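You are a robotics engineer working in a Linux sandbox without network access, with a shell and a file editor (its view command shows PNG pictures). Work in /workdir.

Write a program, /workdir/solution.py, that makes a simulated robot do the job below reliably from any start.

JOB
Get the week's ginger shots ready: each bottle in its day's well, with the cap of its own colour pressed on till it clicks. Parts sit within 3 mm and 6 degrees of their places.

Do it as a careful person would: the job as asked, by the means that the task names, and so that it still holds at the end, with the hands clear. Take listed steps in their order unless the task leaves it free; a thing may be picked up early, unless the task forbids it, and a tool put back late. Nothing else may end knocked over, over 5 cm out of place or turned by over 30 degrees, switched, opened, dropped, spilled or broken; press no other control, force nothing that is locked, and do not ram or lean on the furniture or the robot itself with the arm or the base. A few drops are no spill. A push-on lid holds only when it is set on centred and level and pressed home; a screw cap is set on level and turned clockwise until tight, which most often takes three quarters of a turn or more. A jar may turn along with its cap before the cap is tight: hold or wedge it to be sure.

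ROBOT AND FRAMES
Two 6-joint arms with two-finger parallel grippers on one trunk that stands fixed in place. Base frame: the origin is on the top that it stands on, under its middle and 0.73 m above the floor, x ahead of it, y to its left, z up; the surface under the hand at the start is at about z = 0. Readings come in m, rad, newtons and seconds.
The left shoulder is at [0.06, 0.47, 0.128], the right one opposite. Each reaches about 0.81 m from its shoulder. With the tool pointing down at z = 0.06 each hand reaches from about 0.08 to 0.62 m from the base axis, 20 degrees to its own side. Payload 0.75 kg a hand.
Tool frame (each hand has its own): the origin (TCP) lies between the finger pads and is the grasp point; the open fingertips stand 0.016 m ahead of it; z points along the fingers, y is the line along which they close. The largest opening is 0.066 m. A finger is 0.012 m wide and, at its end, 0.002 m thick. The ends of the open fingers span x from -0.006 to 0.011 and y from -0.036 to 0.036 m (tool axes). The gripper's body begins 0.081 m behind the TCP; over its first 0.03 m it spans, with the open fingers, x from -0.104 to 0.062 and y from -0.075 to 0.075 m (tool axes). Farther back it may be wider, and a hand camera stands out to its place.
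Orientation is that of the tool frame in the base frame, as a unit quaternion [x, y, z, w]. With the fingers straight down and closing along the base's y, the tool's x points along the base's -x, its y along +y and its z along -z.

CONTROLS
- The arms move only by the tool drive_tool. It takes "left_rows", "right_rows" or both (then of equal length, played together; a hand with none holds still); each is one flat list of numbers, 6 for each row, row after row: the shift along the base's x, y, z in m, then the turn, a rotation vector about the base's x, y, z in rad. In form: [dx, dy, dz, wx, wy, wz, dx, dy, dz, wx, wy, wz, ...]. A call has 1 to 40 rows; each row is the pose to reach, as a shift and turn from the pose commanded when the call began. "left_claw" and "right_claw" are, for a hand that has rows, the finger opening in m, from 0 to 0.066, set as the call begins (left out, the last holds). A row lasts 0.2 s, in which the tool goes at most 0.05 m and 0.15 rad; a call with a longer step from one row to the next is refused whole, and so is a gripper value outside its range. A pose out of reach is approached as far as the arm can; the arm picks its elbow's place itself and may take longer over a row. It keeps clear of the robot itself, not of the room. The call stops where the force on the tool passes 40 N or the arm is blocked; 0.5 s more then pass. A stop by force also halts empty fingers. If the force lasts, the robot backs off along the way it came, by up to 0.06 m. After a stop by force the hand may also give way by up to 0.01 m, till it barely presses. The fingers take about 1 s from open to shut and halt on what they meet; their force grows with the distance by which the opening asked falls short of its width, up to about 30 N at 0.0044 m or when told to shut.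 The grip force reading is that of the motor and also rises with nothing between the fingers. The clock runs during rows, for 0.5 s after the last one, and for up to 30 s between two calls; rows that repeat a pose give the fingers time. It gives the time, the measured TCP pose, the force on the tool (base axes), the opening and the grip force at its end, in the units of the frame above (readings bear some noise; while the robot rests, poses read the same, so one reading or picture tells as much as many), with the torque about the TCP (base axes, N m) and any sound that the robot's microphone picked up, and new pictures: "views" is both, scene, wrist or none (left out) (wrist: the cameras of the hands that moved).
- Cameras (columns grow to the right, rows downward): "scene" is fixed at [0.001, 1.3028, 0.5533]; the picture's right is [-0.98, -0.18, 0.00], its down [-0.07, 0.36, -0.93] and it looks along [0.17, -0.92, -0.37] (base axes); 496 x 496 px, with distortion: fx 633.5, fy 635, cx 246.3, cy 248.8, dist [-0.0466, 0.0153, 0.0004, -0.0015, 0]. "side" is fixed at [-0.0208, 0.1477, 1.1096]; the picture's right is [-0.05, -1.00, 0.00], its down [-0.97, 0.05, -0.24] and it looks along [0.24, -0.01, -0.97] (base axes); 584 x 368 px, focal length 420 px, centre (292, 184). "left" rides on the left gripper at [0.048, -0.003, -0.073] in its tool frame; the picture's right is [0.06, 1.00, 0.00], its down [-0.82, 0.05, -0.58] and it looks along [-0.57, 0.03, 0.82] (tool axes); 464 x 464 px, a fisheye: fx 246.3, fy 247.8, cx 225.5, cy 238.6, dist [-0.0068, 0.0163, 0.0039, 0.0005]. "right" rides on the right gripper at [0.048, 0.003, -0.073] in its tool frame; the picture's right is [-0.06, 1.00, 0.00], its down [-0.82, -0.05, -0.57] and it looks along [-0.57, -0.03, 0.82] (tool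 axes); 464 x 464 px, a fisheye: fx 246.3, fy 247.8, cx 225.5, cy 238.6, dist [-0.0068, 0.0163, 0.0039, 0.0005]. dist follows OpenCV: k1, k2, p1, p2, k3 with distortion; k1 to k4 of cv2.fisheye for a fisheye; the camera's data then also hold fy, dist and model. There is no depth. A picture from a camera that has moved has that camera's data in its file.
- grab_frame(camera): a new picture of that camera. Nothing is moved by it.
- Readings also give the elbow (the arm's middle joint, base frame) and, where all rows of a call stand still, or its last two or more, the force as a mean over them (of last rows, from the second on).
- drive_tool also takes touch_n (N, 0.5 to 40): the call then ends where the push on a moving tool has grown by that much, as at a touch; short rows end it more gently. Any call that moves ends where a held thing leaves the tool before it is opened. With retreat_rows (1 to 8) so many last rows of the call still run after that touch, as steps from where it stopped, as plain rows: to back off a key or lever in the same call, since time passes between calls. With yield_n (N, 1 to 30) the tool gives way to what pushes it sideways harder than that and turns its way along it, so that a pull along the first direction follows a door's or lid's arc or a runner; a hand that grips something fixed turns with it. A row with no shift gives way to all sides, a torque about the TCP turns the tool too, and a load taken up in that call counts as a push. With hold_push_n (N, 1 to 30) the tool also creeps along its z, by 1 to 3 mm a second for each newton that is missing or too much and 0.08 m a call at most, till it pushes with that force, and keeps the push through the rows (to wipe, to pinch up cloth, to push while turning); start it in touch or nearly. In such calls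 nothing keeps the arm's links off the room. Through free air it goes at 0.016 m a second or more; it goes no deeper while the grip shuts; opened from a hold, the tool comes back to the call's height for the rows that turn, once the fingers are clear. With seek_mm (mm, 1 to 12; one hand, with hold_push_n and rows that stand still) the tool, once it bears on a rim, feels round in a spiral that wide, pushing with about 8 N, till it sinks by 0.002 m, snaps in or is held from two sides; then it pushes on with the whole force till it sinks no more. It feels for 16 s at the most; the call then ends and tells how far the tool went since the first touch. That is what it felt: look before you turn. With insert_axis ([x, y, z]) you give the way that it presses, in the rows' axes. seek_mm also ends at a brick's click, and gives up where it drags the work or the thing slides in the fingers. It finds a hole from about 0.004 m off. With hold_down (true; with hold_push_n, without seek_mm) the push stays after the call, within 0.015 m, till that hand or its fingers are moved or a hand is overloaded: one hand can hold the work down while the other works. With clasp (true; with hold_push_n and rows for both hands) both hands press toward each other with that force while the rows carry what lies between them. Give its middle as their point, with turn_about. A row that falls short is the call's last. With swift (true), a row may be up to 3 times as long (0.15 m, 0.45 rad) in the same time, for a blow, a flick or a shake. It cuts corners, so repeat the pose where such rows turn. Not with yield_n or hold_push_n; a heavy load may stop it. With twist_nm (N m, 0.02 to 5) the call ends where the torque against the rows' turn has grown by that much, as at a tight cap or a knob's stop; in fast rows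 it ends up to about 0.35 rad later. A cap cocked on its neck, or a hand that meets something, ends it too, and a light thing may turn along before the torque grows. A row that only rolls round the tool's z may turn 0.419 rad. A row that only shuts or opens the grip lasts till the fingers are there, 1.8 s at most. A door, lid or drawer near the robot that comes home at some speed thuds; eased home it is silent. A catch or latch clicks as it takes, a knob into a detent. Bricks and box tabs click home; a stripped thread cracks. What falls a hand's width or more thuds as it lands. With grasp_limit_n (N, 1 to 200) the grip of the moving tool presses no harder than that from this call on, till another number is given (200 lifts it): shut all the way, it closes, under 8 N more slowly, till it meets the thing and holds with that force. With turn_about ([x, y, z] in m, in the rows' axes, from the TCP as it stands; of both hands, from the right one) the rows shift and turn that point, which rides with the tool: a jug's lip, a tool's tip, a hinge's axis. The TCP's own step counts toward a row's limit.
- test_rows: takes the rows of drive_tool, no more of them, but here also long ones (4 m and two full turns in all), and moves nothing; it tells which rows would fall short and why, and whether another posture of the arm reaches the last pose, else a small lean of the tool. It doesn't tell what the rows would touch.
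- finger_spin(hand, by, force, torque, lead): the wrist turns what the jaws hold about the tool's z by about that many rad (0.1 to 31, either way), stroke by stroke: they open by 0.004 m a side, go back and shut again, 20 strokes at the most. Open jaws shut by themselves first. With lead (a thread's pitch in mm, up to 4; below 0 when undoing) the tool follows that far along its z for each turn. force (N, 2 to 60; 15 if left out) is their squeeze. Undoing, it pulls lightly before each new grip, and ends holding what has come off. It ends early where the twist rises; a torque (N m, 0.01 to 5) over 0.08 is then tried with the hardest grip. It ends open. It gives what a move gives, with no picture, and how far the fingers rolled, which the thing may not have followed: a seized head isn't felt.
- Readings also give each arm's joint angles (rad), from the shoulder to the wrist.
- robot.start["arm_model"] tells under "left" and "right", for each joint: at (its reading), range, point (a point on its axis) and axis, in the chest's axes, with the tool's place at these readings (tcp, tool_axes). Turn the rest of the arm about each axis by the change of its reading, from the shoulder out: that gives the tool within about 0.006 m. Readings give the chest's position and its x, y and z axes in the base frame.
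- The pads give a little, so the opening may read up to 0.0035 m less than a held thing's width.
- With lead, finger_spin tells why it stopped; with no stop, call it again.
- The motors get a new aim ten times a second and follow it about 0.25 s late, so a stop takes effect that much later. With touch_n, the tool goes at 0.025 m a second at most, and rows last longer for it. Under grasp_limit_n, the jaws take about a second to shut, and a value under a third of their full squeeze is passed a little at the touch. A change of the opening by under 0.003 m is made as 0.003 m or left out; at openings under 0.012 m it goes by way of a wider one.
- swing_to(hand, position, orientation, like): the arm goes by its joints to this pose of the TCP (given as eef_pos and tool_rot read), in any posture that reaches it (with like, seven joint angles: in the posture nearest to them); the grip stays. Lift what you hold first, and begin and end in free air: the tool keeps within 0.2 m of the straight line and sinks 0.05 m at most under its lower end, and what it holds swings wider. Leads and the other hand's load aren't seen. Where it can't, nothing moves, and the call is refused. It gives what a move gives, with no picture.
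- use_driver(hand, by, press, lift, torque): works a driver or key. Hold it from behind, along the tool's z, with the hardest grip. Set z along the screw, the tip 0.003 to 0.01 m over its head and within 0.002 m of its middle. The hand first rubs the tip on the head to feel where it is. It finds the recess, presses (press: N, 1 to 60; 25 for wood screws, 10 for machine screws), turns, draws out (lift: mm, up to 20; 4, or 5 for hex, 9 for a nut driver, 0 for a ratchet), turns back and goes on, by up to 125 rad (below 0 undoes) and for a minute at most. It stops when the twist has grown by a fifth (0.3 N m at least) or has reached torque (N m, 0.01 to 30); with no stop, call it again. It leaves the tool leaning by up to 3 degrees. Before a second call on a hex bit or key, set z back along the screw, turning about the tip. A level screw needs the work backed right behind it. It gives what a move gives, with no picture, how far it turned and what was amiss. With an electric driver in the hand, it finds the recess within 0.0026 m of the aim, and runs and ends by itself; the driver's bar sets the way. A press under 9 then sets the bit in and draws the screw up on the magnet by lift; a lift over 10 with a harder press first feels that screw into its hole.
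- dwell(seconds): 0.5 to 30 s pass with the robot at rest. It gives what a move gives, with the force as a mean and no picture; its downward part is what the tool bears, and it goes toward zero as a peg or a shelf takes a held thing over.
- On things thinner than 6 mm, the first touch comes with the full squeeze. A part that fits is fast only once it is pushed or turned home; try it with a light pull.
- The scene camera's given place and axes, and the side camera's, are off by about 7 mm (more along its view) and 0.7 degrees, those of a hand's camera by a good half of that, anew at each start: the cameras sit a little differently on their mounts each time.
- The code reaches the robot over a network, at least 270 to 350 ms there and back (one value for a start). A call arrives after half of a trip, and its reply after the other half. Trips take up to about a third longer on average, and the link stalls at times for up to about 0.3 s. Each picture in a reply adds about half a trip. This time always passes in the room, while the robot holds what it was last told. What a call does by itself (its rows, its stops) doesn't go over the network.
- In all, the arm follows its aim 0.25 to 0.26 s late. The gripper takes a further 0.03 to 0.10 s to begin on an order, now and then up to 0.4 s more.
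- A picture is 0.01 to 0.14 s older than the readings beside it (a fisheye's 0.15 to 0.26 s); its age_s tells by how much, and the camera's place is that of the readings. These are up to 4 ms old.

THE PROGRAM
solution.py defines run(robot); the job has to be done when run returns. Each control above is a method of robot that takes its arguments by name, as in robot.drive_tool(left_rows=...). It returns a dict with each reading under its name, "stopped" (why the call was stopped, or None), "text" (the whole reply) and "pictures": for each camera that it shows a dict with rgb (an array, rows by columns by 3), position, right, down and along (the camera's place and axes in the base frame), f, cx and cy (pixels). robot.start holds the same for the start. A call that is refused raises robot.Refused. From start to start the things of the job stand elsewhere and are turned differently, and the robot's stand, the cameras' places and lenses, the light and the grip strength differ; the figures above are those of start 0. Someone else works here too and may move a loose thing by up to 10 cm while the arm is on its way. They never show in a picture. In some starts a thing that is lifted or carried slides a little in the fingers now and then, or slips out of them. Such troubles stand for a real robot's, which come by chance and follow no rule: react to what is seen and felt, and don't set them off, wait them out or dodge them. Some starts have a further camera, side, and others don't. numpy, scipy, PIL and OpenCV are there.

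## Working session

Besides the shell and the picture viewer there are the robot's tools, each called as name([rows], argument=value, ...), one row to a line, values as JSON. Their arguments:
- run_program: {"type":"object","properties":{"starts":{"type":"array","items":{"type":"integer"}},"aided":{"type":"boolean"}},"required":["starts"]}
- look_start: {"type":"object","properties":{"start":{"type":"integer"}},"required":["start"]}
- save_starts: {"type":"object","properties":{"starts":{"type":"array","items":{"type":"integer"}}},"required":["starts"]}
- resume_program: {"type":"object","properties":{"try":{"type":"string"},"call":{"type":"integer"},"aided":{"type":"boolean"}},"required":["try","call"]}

Start 0 reads:
clock: 0.0
left_eef_pos: [0.293, 0.1992, 0.309]
left_tool_rot: [0.001, 1.0, 0.008, -0.007]
left_force: [0.7, 0.4, 0.5]
left_ft_torque: [-0.03, -0.03, 0.01]
left_opening: 0.0659
left_finger_force: 0.1
left_joint angles: [0.86, 0.047, 0.0, 1.241, 0.0, 1.874, 0.857]
left_elbow: [0.108, 0.414, 0.425]
right_eef_pos: [0.2848, -0.0372, 0.2628]
right_tool_rot: [-0.005, 1.0, -0.011, -0.005]
right_force: [-0.1, 0.4, -0.2]
right_ft_torque: [0.02, 0.0, -0.03]
right_opening: 0.0659
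right_finger_force: 0.0
right_joint angles: [1.091, 0.59, 0.0, 0.574, 0.002, 2.0, 1.082]
right_elbow: [0.1602, -0.278, 0.3441]
chest position: [0.0, -0.0, 0.1281]
chest axes: [[1.0, 0.0004, 0.0], [-0.0004, 1.0, 0.0], [0.0, 0.0, 1.0]]
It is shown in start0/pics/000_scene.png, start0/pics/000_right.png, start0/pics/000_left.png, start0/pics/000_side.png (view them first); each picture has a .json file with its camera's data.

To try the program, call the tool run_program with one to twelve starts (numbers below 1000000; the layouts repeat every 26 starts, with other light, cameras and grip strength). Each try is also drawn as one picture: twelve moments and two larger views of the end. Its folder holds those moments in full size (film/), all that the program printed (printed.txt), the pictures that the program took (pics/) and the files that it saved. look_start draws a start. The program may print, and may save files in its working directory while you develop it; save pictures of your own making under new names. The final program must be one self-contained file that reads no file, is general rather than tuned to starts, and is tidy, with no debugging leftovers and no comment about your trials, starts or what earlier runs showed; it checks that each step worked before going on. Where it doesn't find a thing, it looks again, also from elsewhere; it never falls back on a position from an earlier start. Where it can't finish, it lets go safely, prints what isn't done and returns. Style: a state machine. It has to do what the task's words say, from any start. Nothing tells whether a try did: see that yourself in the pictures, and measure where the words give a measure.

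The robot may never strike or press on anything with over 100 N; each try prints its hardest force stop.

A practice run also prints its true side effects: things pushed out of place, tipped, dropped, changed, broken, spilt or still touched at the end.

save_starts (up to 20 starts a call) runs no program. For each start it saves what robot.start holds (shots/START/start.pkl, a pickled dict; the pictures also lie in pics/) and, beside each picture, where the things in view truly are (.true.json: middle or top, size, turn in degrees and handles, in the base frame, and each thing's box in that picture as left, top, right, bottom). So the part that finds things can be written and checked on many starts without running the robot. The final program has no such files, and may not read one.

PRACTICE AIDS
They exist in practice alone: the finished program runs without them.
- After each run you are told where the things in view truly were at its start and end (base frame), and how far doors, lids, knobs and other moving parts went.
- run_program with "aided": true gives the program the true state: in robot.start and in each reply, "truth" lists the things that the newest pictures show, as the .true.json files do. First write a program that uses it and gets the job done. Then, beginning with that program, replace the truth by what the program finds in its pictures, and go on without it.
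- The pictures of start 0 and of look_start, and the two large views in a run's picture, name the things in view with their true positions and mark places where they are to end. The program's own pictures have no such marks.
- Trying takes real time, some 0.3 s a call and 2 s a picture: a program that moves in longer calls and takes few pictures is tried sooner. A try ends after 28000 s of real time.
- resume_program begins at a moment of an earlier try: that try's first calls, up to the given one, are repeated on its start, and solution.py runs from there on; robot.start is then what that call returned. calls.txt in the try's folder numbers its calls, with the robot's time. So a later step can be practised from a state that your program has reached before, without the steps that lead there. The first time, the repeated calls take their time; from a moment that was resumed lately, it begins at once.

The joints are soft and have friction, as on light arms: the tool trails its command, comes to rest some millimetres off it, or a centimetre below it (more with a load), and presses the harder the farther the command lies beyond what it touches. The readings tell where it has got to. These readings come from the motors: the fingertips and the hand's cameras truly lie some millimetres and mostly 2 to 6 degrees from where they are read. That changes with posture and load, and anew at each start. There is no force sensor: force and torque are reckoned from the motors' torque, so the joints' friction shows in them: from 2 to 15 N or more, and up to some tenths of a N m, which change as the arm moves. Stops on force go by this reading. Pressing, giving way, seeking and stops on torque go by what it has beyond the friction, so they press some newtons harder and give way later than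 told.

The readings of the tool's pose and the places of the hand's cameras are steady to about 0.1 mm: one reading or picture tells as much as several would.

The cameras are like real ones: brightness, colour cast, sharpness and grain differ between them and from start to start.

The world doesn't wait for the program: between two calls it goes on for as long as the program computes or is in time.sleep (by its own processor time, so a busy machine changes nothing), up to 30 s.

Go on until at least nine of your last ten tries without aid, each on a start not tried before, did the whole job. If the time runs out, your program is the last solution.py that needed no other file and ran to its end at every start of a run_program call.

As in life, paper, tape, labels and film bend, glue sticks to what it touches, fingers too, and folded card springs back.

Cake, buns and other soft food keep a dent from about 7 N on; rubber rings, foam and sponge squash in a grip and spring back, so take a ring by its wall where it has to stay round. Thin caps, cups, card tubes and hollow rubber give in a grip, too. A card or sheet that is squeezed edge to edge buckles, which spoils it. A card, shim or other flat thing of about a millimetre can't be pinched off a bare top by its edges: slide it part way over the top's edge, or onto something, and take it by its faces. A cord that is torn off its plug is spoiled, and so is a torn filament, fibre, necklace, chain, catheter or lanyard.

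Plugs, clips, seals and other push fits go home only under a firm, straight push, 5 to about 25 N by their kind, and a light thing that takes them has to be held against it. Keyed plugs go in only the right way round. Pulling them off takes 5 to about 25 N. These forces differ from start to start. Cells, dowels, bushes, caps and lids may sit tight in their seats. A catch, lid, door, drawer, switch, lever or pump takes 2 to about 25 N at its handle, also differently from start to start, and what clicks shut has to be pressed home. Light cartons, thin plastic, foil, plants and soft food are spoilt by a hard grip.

```bash
cd /workdir; ls -laR . | head -50; cat start0/pics/*.json; nproc; free -g; python3 -c "import cv2, scipy, numpy; print(cv2.__version__, scipy.__version__, numpy.__version__)"
```

```text
.:
total 16
drwxr-xr-x  4 agent agent 4096 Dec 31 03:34 .
drwxr-xr-x 22 root  root  4096 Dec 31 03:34 ..
drwxr-xr-x  2 agent agent 4096 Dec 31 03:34 pics
drwxr-xr-x  3 agent agent 4096 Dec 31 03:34 start0

./pics:
total 8
drwxr-xr-x 2 agent agent 4096 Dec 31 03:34 .
drwxr-xr-x 4 agent agent 4096 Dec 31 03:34 ..

./start0:
total 12
drwxr-xr-x 3 agent agent 4096 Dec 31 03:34 .
drwxr-xr-x 4 agent agent 4096 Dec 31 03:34 ..
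drwxr-xr-x 2 agent agent 4096 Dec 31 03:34 pics

./start0/pics:
total 1328
drwxr-xr-x 2 agent agent   4096 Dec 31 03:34 .
drwxr-xr-x 3 agent agent   4096 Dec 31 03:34 ..
-rw-r--r-- 1 agent agent    274 Jan  1  1970 000_left.json
-rw-r--r-- 1 agent agent 306370 Jan  1  1970 000_left.png
-rw-r--r-- 1 agent agent    277 Jan  1  1970 000_right.json
-rw-r--r-- 1 agent agent 317170 Jan  1  1970 000_right.png
-rw-r--r-- 1 agent agent    277 Jan  1  1970 000_scene.json
-rw-r--r-- 1 agent agent 365475 Jan  1  1970 000_scene.png
-rw-r--r-- 1 agent agent    198 Jan  1  1970 000_side.json
-rw-r--r-- 1 agent agent 336766 Jan  1  1970 000_side.png
{"position": [0.2463, 0.1949, 0.3831], "right": [-0.0573, 0.9982, 0.0169], "down": [0.8244, 0.0378, 0.5648], "along": [0.5631, 0.0463, -0.8251], "f": 246.3, "cx": 225.5, "cy": 238.6, "fy": 247.8, "dist": [-0.0068, 0.0163, 0.0039, 0.0005], "model": "fisheye", "age_s": 0.175}{"position": [0.2377, -0.0335, 0.3366], "right": [0.0497, 0.9985, -0.0198], "down": [0.8234, -0.0299, 0.5667], "along": [0.5653, -0.0445, -0.8236], "f": 246.3, "cx": 225.5, "cy": 238.6, "fy": 247.8, "dist": [-0.0068, 0.0163, 0.0039, 0.0005], "model": "fisheye", "age_s": 0.205}{"position": [0.001, 1.3028, 0.5533], "right": [-0.9835, -0.1808, 0.0], "down": [-0.0661, 0.3596, -0.9308], "along": [0.1683, -0.9154, -0.3656], "f": 633.5, "cx": 246.3, "cy": 248.8, "fy": 635.0, "dist": [-0.0466, 0.0153, 0.0004, -0.0015, 0], "model": "radial", "age_s": 0.021}{"position": [-0.0208, 0.1477, 1.1096], "right": [-0.0509, -0.9987, 0.0], "down": [-0.9704, 0.0494, -0.2364], "along": [0.2361, -0.012, -0.9716], "f": 420.2, "cx": 292.0, "cy": 184.0, "age_s": 0.04}2
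               total        used        free      shared  buff/cache   available
Mem:               3           0           3           0           0           3
Swap:              0           0           0
4.12.0 1.16.1 2.3.5
```

View /workdir/start0/pics/000_scene.png

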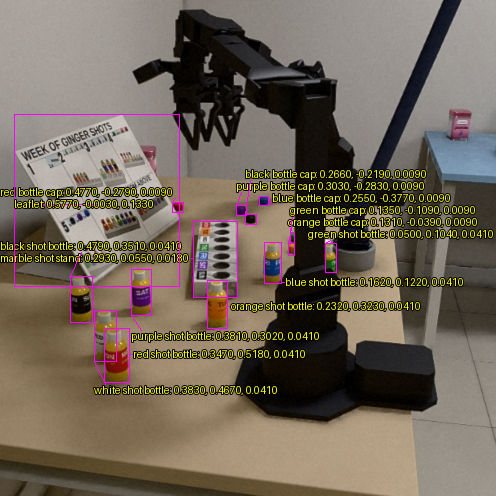

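View /workdir/start0/pics/000_side.png

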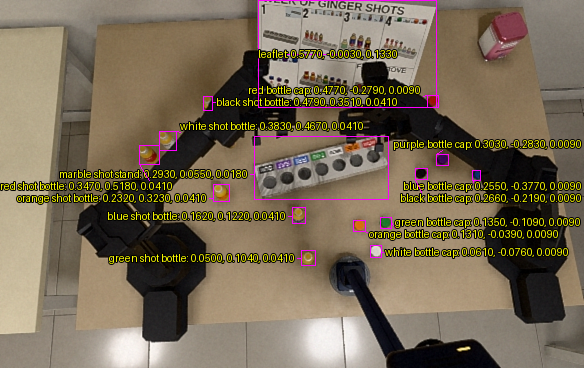

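View /workdir/start0/pics/000_left.png

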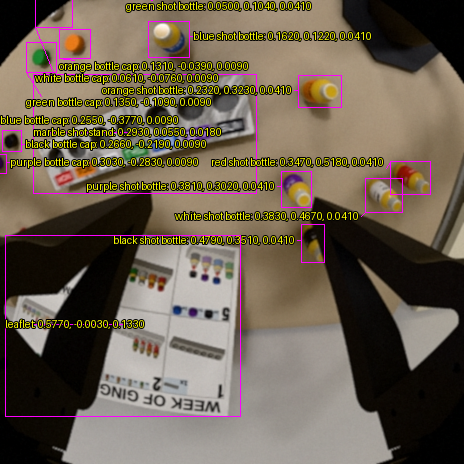

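View /workdir/start0/pics/000_right.png

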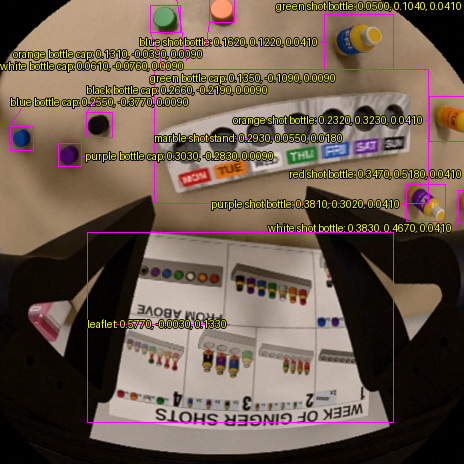

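save_starts(starts=[0,1,2,3,4,5,6,7,8,9,10,11,12,13,14,15,16,17,18,19])

```text
shots/0: start.pkl, pics/000_scene.true.json, pics/000_right.true.json, pics/000_left.true.json, pics/000_side.true.json
shots/1: start.pkl, pics/000_scene.true.json, pics/000_right.true.json, pics/000_left.true.json, pics/000_side.true.json
shots/2: start.pkl, pics/000_scene.true.json, pics/000_right.true.json, pics/000_left.true.json, pics/000_side.true.json
shots/3: start.pkl, pics/000_scene.true.json, pics/000_right.true.json, pics/000_left.true.json, pics/000_side.true.json
shots/4: start.pkl, pics/000_scene.true.json, pics/000_right.true.json, pics/000_left.true.json, pics/000_side.true.json
shots/5: start.pkl, pics/000_scene.true.json, pics/000_right.true.json, pics/000_left.true.json, pics/000_side.true.json
shots/6: start.pkl, pics/000_scene.true.json, pics/000_right.true.json, pics/000_left.true.json, pics/000_side.true.json
shots/7: start.pkl, pics/000_scene.true.json, pics/000_right.true.json, pics/000_left.true.json, pics/000_side.true.json
shots/8: start.pkl, pics/000_scene.true.json, pics/000_right.true.json, pics/000_left.true.json, pics/000_side.true.json
shots/9: start.pkl, pics/000_scene.true.json, pics/000_right.true.json, pics/000_left.true.json, pics/000_side.true.json
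shots/10: start.pkl, pics/000_scene.true.json, pics/000_right.true.json, pics/000_left.true.json, pics/000_side.true.json
shots/11: start.pkl, pics/000_scene.true.json, pics/000_right.true.json, pics/000_left.true.json, pics/000_side.true.json
shots/12: start.pkl, pics/000_scene.true.json, pics/000_right.true.json, pics/000_left.true.json, pics/000_side.true.json
shots/13: start.pkl, pics/000_scene.true.json, pics/000_right.true.json, pics/000_left.true.json, pics/000_side.true.json
shots/14: start.pkl, pics/000_scene.true.json, pics/000_right.true.json, pics/000_left.true.json, pics/000_side.true.json
shots/15: start.pkl, pics/000_scene.true.json, pics/000_right.true.json, pics/000_left.true.json, pics/000_side.true.json
shots/16: start.pkl, pics/000_scene.true.json, pics/000_right.true.json, pics/000_left.true.json, pics/000_side.true.json
shots/17: start.pkl, pics/000_scene.true.json, pics/000_right.true.json, pics/000_left.true.json, pics/000_side.true.json
shots/18: start.pkl, pics/000_scene.true.json, pics/000_right.true.json, pics/000_left.true.json, pics/000_side.true.json
shots/19: start.pkl, pics/000_scene.true.json, pics/000_right.true.json, pics/000_left.true.json, pics/000_side.true.json
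```

save_starts(starts=[20,21,22,23,24,25,26,27,28,29,30,31,32,33,34,35,36,37,38,39])

```text
shots/20: start.pkl, pics/000_scene.true.json, pics/000_right.true.json, pics/000_left.true.json, pics/000_side.true.json
shots/21: start.pkl, pics/000_scene.true.json, pics/000_right.true.json, pics/000_left.true.json, pics/000_side.true.json
shots/22: start.pkl, pics/000_scene.true.json, pics/000_right.true.json, pics/000_left.true.json, pics/000_side.true.json
shots/23: start.pkl, pics/000_scene.true.json, pics/000_right.true.json, pics/000_left.true.json, pics/000_side.true.json
shots/24: start.pkl, pics/000_scene.true.json, pics/000_right.true.json, pics/000_left.true.json, pics/000_side.true.json
shots/25: start.pkl, pics/000_scene.true.json, pics/000_right.true.json, pics/000_left.true.json, pics/000_side.true.json
shots/26: start.pkl, pics/000_scene.true.json, pics/000_right.true.json, pics/000_left.true.json, pics/000_side.true.json
shots/27: start.pkl, pics/000_scene.true.json, pics/000_right.true.json, pics/000_left.true.json, pics/000_side.true.json
shots/28: start.pkl, pics/000_scene.true.json, pics/000_right.true.json, pics/000_left.true.json, pics/000_side.true.json
shots/29: start.pkl, pics/000_scene.true.json, pics/000_right.true.json, pics/000_left.true.json, pics/000_side.true.json
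shots/30: start.pkl, pics/000_scene.true.json, pics/000_right.true.json, pics/000_left.true.json, pics/000_side.true.json
shots/31: start.pkl, pics/000_scene.true.json, pics/000_right.true.json, pics/000_left.true.json, pics/000_side.true.json
shots/32: start.pkl, pics/000_scene.true.json, pics/000_right.true.json, pics/000_left.true.json, pics/000_side.true.json
shots/33: start.pkl, pics/000_scene.true.json, pics/000_right.true.json, pics/000_left.true.json, pics/000_side.true.json
shots/34: start.pkl, pics/000_scene.true.json, pics/000_right.true.json, pics/000_left.true.json, pics/000_side.true.json
shots/35: start.pkl, pics/000_scene.true.json, pics/000_right.true.json, pics/000_left.true.json, pics/000_side.true.json
shots/36: start.pkl, pics/000_scene.true.json, pics/000_right.true.json, pics/000_left.true.json, pics/000_side.true.json
shots/37: start.pkl, pics/000_scene.true.json, pics/000_right.true.json, pics/000_left.true.json, pics/000_side.true.json
shots/38: start.pkl, pics/000_scene.true.json, pics/000_right.true.json, pics/000_left.true.json, pics/000_side.true.json
shots/39: start.pkl, pics/000_scene.true.json, pics/000_right.true.json, pics/000_left.true.json, pics/000_side.true.json
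```

```bash
cd /workdir; ls shots/0 shots/0/pics; cat shots/0/pics/000_side.true.json; echo; python3 -c "
import pickle
s=pickle.load(open('shots/0/start.pkl','rb'))
for k,v in s.items():
    if k=='pictures':
        for c,p in v.items(): print(c,{a:(b if a!='rgb' else b.shape) for a,b in p.items()})
    else: print(k,':',v)
"
```

```text
shots/0:
pics
start.pkl

shots/0/pics:
000_left.json
000_left.png
000_left.true.json
000_right.json
000_right.png
000_right.true.json
000_scene.json
000_scene.png
000_scene.true.json
000_side.json
000_side.png
000_side.true.json
{"time_s": 0.0, "things": [{"name": "marble shot stand", "centre": [0.293, 0.055, 0.018], "size": [0.35, 0.086, 0.036], "yaw": 102.0, "tilt": 0, "foot_top_z": [0.0, 0.036], "box": [254, 136, 388, 199]}, {"name": "red shot bottle", "centre": [0.347, 0.518, 0.041], "size": [0.033, 0.033, 0.081], "yaw": -88.0, "tilt": 0, "foot_top_z": [0.0, 0.081], "box": [139, 145, 159, 164]}, {"name": "orange shot bottle", "centre": [0.232, 0.323, 0.041], "size": [0.033, 0.033, 0.081], "yaw": -119.0, "tilt": 0, "foot_top_z": [0.0, 0.081], "box": [213, 184, 229, 201]}, {"name": "white shot bottle", "centre": [0.383, 0.467, 0.041], "size": [0.033, 0.033, 0.081], "yaw": -93.0, "tilt": 0, "foot_top_z": [0.0, 0.081], "box": [159, 131, 176, 150]}, {"name": "green shot bottle", "centre": [0.05, 0.104, 0.041], "size": [0.033, 0.033, 0.081], "yaw": 137.0, "tilt": 0, "foot_top_z": [0.0, 0.081], "box": [301, 250, 315, 265]}, {"name": "blue shot bottle", "centre": [0.162, 0.122, 0.041], "size": [0.033, 0.033, 0.081], "yaw": -106.0, "tilt": 0, "foot_top_z": [0.0, 0.081], "box": [292, 207, 305, 223]}, {"name": "purple shot bottle", "centre": [0.381, 0.302, 0.041], "size": [0.033, 0.033, 0.081], "yaw": 93.0, "tilt": 0, "foot_top_z": [0.0, 0.081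]}, {"name": "black shot bottle", "centre": [0.479, 0.351, 0.041], "size": [0.033, 0.033, 0.081], "yaw": -94.0, "tilt": 0, "foot_top_z": [0.0, 0.081], "box": [203, 96, 212, 110]}, {"name": "red bottle cap", "centre": [0.477, -0.279, 0.009], "size": [0.027, 0.027, 0.018], "yaw": 66.0, "tilt": 0, "foot_top_z": [0.0, 0.018], "box": [427, 95, 438, 107]}, {"name": "orange bottle cap", "centre": [0.131, -0.039, 0.009], "size": [0.027, 0.027, 0.018], "yaw": -95.0, "tilt": 0, "foot_top_z": [0.0, 0.018], "box": [353, 220, 365, 231]}, {"name": "white bottle cap", "centre": [0.061, -0.076, 0.009], "size": [0.027, 0.027, 0.018], "yaw": -147.0, "tilt": 0, "foot_top_z": [0.0, 0.018], "box": [370, 245, 381, 257]}, {"name": "green bottle cap", "centre": [0.135, -0.109, 0.009], "size": [0.027, 0.027, 0.018], "yaw": -166.0, "tilt": 0, "foot_top_z": [0.0, 0.018], "box": [380, 217, 391, 228]}, {"name": "blue bottle cap", "centre": [0.255, -0.377, 0.009], "size": [0.027, 0.027, 0.018], "yaw": -96.0, "tilt": 0, "foot_top_z": [0.0, 0.018], "box": [472, 170, 480, 180]}, {"name": "purple bottle cap", "centre": [0.303, -0.283, 0.009], "size": [0.027, 0.027, 0.018], "yaw": 38.0, "tilt": 0, "foot_top_z": [0.0, 0.018], "box": [436, 154, 448, 165]}, {"name": "black bottle cap", "centre": [0.266, -0.219, 0.009], "size": [0.027, 0.027, 0.018], "yaw": -1.0, "tilt": 0, "foot_top_z": [0.0, 0.018], "box": [415, 168, 427, 179]}, {"name": "leaflet", "centre": [0.577, -0.003, 0.133], "size": [0.42, 0.193, 0.265], "yaw": -99.0, "tilt": 0, "foot_top_z": [0.0, 0.265], "box": [258, 0, 436, 107]}]}
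stopped : None
text : clock: 0.0
left_eef_pos: [0.293, 0.1992, 0.309]
left_tool_rot: [0.001, 1.0, 0.008, -0.007]
left_force: [0.7, 0.4, 0.5]
left_ft_torque: [-0.03, -0.03, 0.01]
left_opening: 0.0659
left_finger_force: 0.1
left_joint angles: [0.86, 0.047, 0.0, 1.241, 0.0, 1.874, 0.857]
left_elbow: [0.108, 0.414, 0.425]
right_eef_pos: [0.2848, -0.0372, 0.2628]
right_tool_rot: [-0.005, 1.0, -0.011, -0.005]
right_force: [-0.1, 0.4, -0.2]
right_ft_torque: [0.02, 0.0, -0.03]
right_opening: 0.0659
right_finger_force: 0.0
right_joint angles: [1.091, 0.59, 0.0, 0.574, 0.002, 2.0, 1.082]
right_elbow: [0.1602, -0.278, 0.3441]
chest position: [0.0, -0.0, 0.1281]
chest axes: [[1.0, 0.0004, 0.0], [-0.0004, 1.0, 0.0], [0.0, 0.0, 1.0]]
clock : 0.0
left_eef_pos : [0.293, 0.1992, 0.309]
left_tool_rot : [0.001, 1.0, 0.008, -0.007]
left_force : [0.7, 0.4, 0.5]
left_ft_torque : [-0.03, -0.03, 0.01]
left_opening : 0.0659
left_finger_force : 0.1
left_joint angles : [0.86, 0.047, 0.0, 1.241, 0.0, 1.874, 0.857]
left_elbow : [0.108, 0.414, 0.425]
right_eef_pos : [0.2848, -0.0372, 0.2628]
right_tool_rot : [-0.005, 1.0, -0.011, -0.005]
right_force : [-0.1, 0.4, -0.2]
right_ft_torque : [0.02, 0.0, -0.03]
right_opening : 0.0659
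right_finger_force : 0.0
right_joint angles : [1.091, 0.59, 0.0, 0.574, 0.002, 2.0, 1.082]
right_elbow : [0.1602, -0.278, 0.3441]
chest position : [0.0, -0.0, 0.1281]
chest axes : [[1.0, 0.0004, 0.0], [-0.0004, 1.0, 0.0], [0.0, 0.0, 1.0]]
scene {'position': array([1.0000e-03, 1.3028e+00, 5.5330e-01]), 'right': array([-0.9835, -0.1808,  0.    ]), 'down': array([-0.0661,  0.3596, -0.9308]), 'along': array([ 0.1683, -0.9154, -0.3656]), 'f': 633.5, 'cx': 246.3, 'cy': 248.8, 'fy': 635.0, 'dist': array([-0.0466,  0.0153,  0.0004, -0.0015,  0.    ]), 'model': 'radial', 'age_s': 0.021, 'rgb': (496, 496, 3)}
right {'position': array([ 0.2377, -0.0335,  0.3366]), 'right': array([ 0.0497,  0.9985, -0.0198]), 'down': array([ 0.8234, -0.0299,  0.5667]), 'along': array([ 0.5653, -0.0445, -0.8236]), 'f': 246.3, 'cx': 225.5, 'cy': 238.6, 'fy': 247.8, 'dist': array([-0.0068,  0.0163,  0.0039,  0.0005]), 'model': 'fisheye', 'age_s': 0.205, 'rgb': (464, 464, 3)}
left {'position': array([0.2463, 0.1949, 0.3831]), 'right': array([-0.0573,  0.9982,  0.0169]), 'down': array([0.8244, 0.0378, 0.5648]), 'along': array([ 0.5631,  0.0463, -0.8251]), 'f': 246.3, 'cx': 225.5, 'cy': 238.6, 'fy': 247.8, 'dist': array([-0.0068,  0.0163,  0.0039,  0.0005]), 'model': 'fisheye', 'age_s': 0.175, 'rgb': (464, 464, 3)}
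side {'position': array([-0.0208,  0.1477,  1.1096]), 'right': array([-0.0509, -0.9987,  0.    ]), 'down': array([-0.9704,  0.0494, -0.2364]), 'along': array([ 0.2361, -0.012 , -0.9716]), 'f': 420.2, 'cx': 292.0, 'cy': 184.0, 'age_s': 0.04, 'rgb': (368, 584, 3)}
arm_model : {'left': {'at': [0.86027, 0.04643, 0.0, 1.24145, 0.0007, 1.87466, 0.85696], 'range': [[-3.05433, 3.05433], [-1.81514, 1.22173], [0.0, 0.0], [0.03491, 3.10669], [-3.05433, 3.05433], [-1.8326, 2.19911], [-3.05433, 3.05433]], 'point': [[0.06, 0.47, -0.048], [0.06, 0.47, 0.0], [0.06, 0.47, 0.0], [0.1079, 0.4143, 0.2969], [0.2332, 0.2688, 0.3528], [0.2958, 0.196, 0.3807], [0.2943, 0.1976, 0.2759]], 'axis': [[0.0, 0.0, -1.0], [0.758, 0.6523, 0.0], [0.0, 0.0, 0.0], [0.758, 0.6523, 0.0], [-0.6264, 0.7279, -0.2791], [0.7581, 0.6521, -0.0007], [0.0143, -0.0156, 0.9998]], 'slides': [False, False, False, False, False, False, False], 'tcp': [0.293, 0.1991, 0.181], 'tool_axes': [[-0.9999, 0.0026, 0.0135], [0.0028, 0.9999, 0.0155], [-0.0135, 0.0156, -0.9998]]}, 'right': {'at': [1.09135, 0.59062, 0.0, 0.57386, 0.00122, 2.0005, 1.08158], 'range': [[-3.05433, 3.05433], [-1.81514, 1.22173], [0.0, 0.0], [0.03491, 3.10669], [-3.05433, 3.05433], [-1.8326, 2.19911], [-3.05433, 3.05433]], 'point': [[0.06, -0.47, -0.048], [0.06, -0.47, 0.0], [0.06, -0.47, 0.0], [0.1599, -0.2779, 0.2161], [0.2446, -0.1149, 0.2951], [0.287, -0.0334, 0.3346], [0.2858, -0.0355, 0.2299]], 'axis': [[0.0, 0.0, 1.0], [-0.8872, 0.4613, 0.0], [0.0, 0.0, 0.0], [-0.8872, 0.4613, 0.0], [0.4238, 0.815, 0.3953], [-0.8874, 0.4609, 0.0011], [-0.0117, -0.0203, -0.9997]], 'slides': [False, False, False, False, False, False, False], 'tcp': [0.2847, -0.0374, 0.1349], 'tool_axes': [[-0.9999, -0.0093, 0.0111], [-0.0095, 0.9998, -0.0201], [-0.011, -0.0202, -0.9997]]}}
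```

```bash
cd /workdir; cat > mont.py <<'E'
import cv2, numpy as np, sys
def mont(files, out, cols, scale=1.0, labels=None):
    ims=[cv2.imread(f) if isinstance(f,str) else f for f in files]
    ims=[cv2.resize(i,None,fx=scale,fy=scale,interpolation=cv2.INTER_CUBIC if scale>1 else cv2.INTER_AREA) for i in ims]
    h=max(i.shape[0] for i in ims); w=max(i.shape[1] for i in ims)
    rows=(len(ims)+cols-1)//cols
    M=np.zeros((rows*h,cols*w,3),np.uint8)
    for k,i in enumerate(ims):
        r,c=divmod(k,cols); M[r*h:r*h+i.shape[0],c*w:c*w+i.shape[1]]=i
        if labels: cv2.putText(M,str(labels[k]),(c*w+4,r*h+16),0,0.5,(0,255,255),1)
    cv2.imwrite(out,M)
E
mkdir -p v; python3 -c "
from mont import *
mont(['shots/0/pics/000_%s.png'%c for c in ['scene','side','left','right']],'v/a.png',2,1.6)
mont(['shots/%d/pics/000_side.png'%c for c in range(1,13)],'v/b.png',3,1.0,list(range(1,13)))
"
python3 - <<'E'
import json,glob,pickle
import numpy as np
for s in range(40):
    T={}
    for f in glob.glob(f'shots/{s}/pics/*.true.json'):
        for t in json.load(open(f))['things']: T[t['name']]=t
    st=pickle.load(open(f'shots/{s}/start.pkl','rb'))
    m=T['marble shot stand'];l=T.get('leaflet')
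    b=np.array([t['centre'] for n,t in T.items() if 'shot bottle' in n]);c=np.array([t['centre'] for n,t in T.items() if 'cap' in n])
    print(s,len(T),m['centre'],m['size'],m['yaw'],'leaf',l['centre'][:2],l['yaw'],'b',b.min(0)[:2],b.max(0)[:2],'c',c.min(0)[:2],c.max(0)[:2])
E
```

```text
0 16 [0.293, 0.055, 0.018] [0.35, 0.086, 0.036] 102.0 leaf [0.577, -0.003] -99.0 b [0.05  0.104] [0.479 0.518] c [ 0.061 -0.377] [ 0.477 -0.039]
1 16 [0.254, -0.044, 0.018] [0.35, 0.086, 0.036] 90.0 leaf [0.505, 0.127] -102.0 b [0.111 0.018] [0.301 0.335] c [ 0.054 -0.342] [0.381 0.077]
2 16 [0.269, 0.058, 0.018] [0.35, 0.086, 0.036] -89.0 leaf [0.576, -0.025] -95.0 b [ 0.048 -0.018] [0.405 0.506] c [ 0.131 -0.478] [ 0.475 -0.039]
3 16 [0.105, -0.178, 0.018] [0.35, 0.086, 0.036] 176.0 leaf [0.459, 0.021] -94.0 b [ 0.004 -0.046] [0.238 0.34 ] c [-0.055 -0.347] [0.321 0.149]
4 16 [0.244, -0.169, 0.018] [0.35, 0.086, 0.036] -7.0 leaf [0.61, -0.056] -77.0 b [0.085 0.01 ] [0.409 0.326] c [ 0.126 -0.402] [ 0.414 -0.059]Traceback (most recent call last):
  File "<stdin>", line 10, in <module>
TypeError: 'NoneType' object is not subscriptable
```

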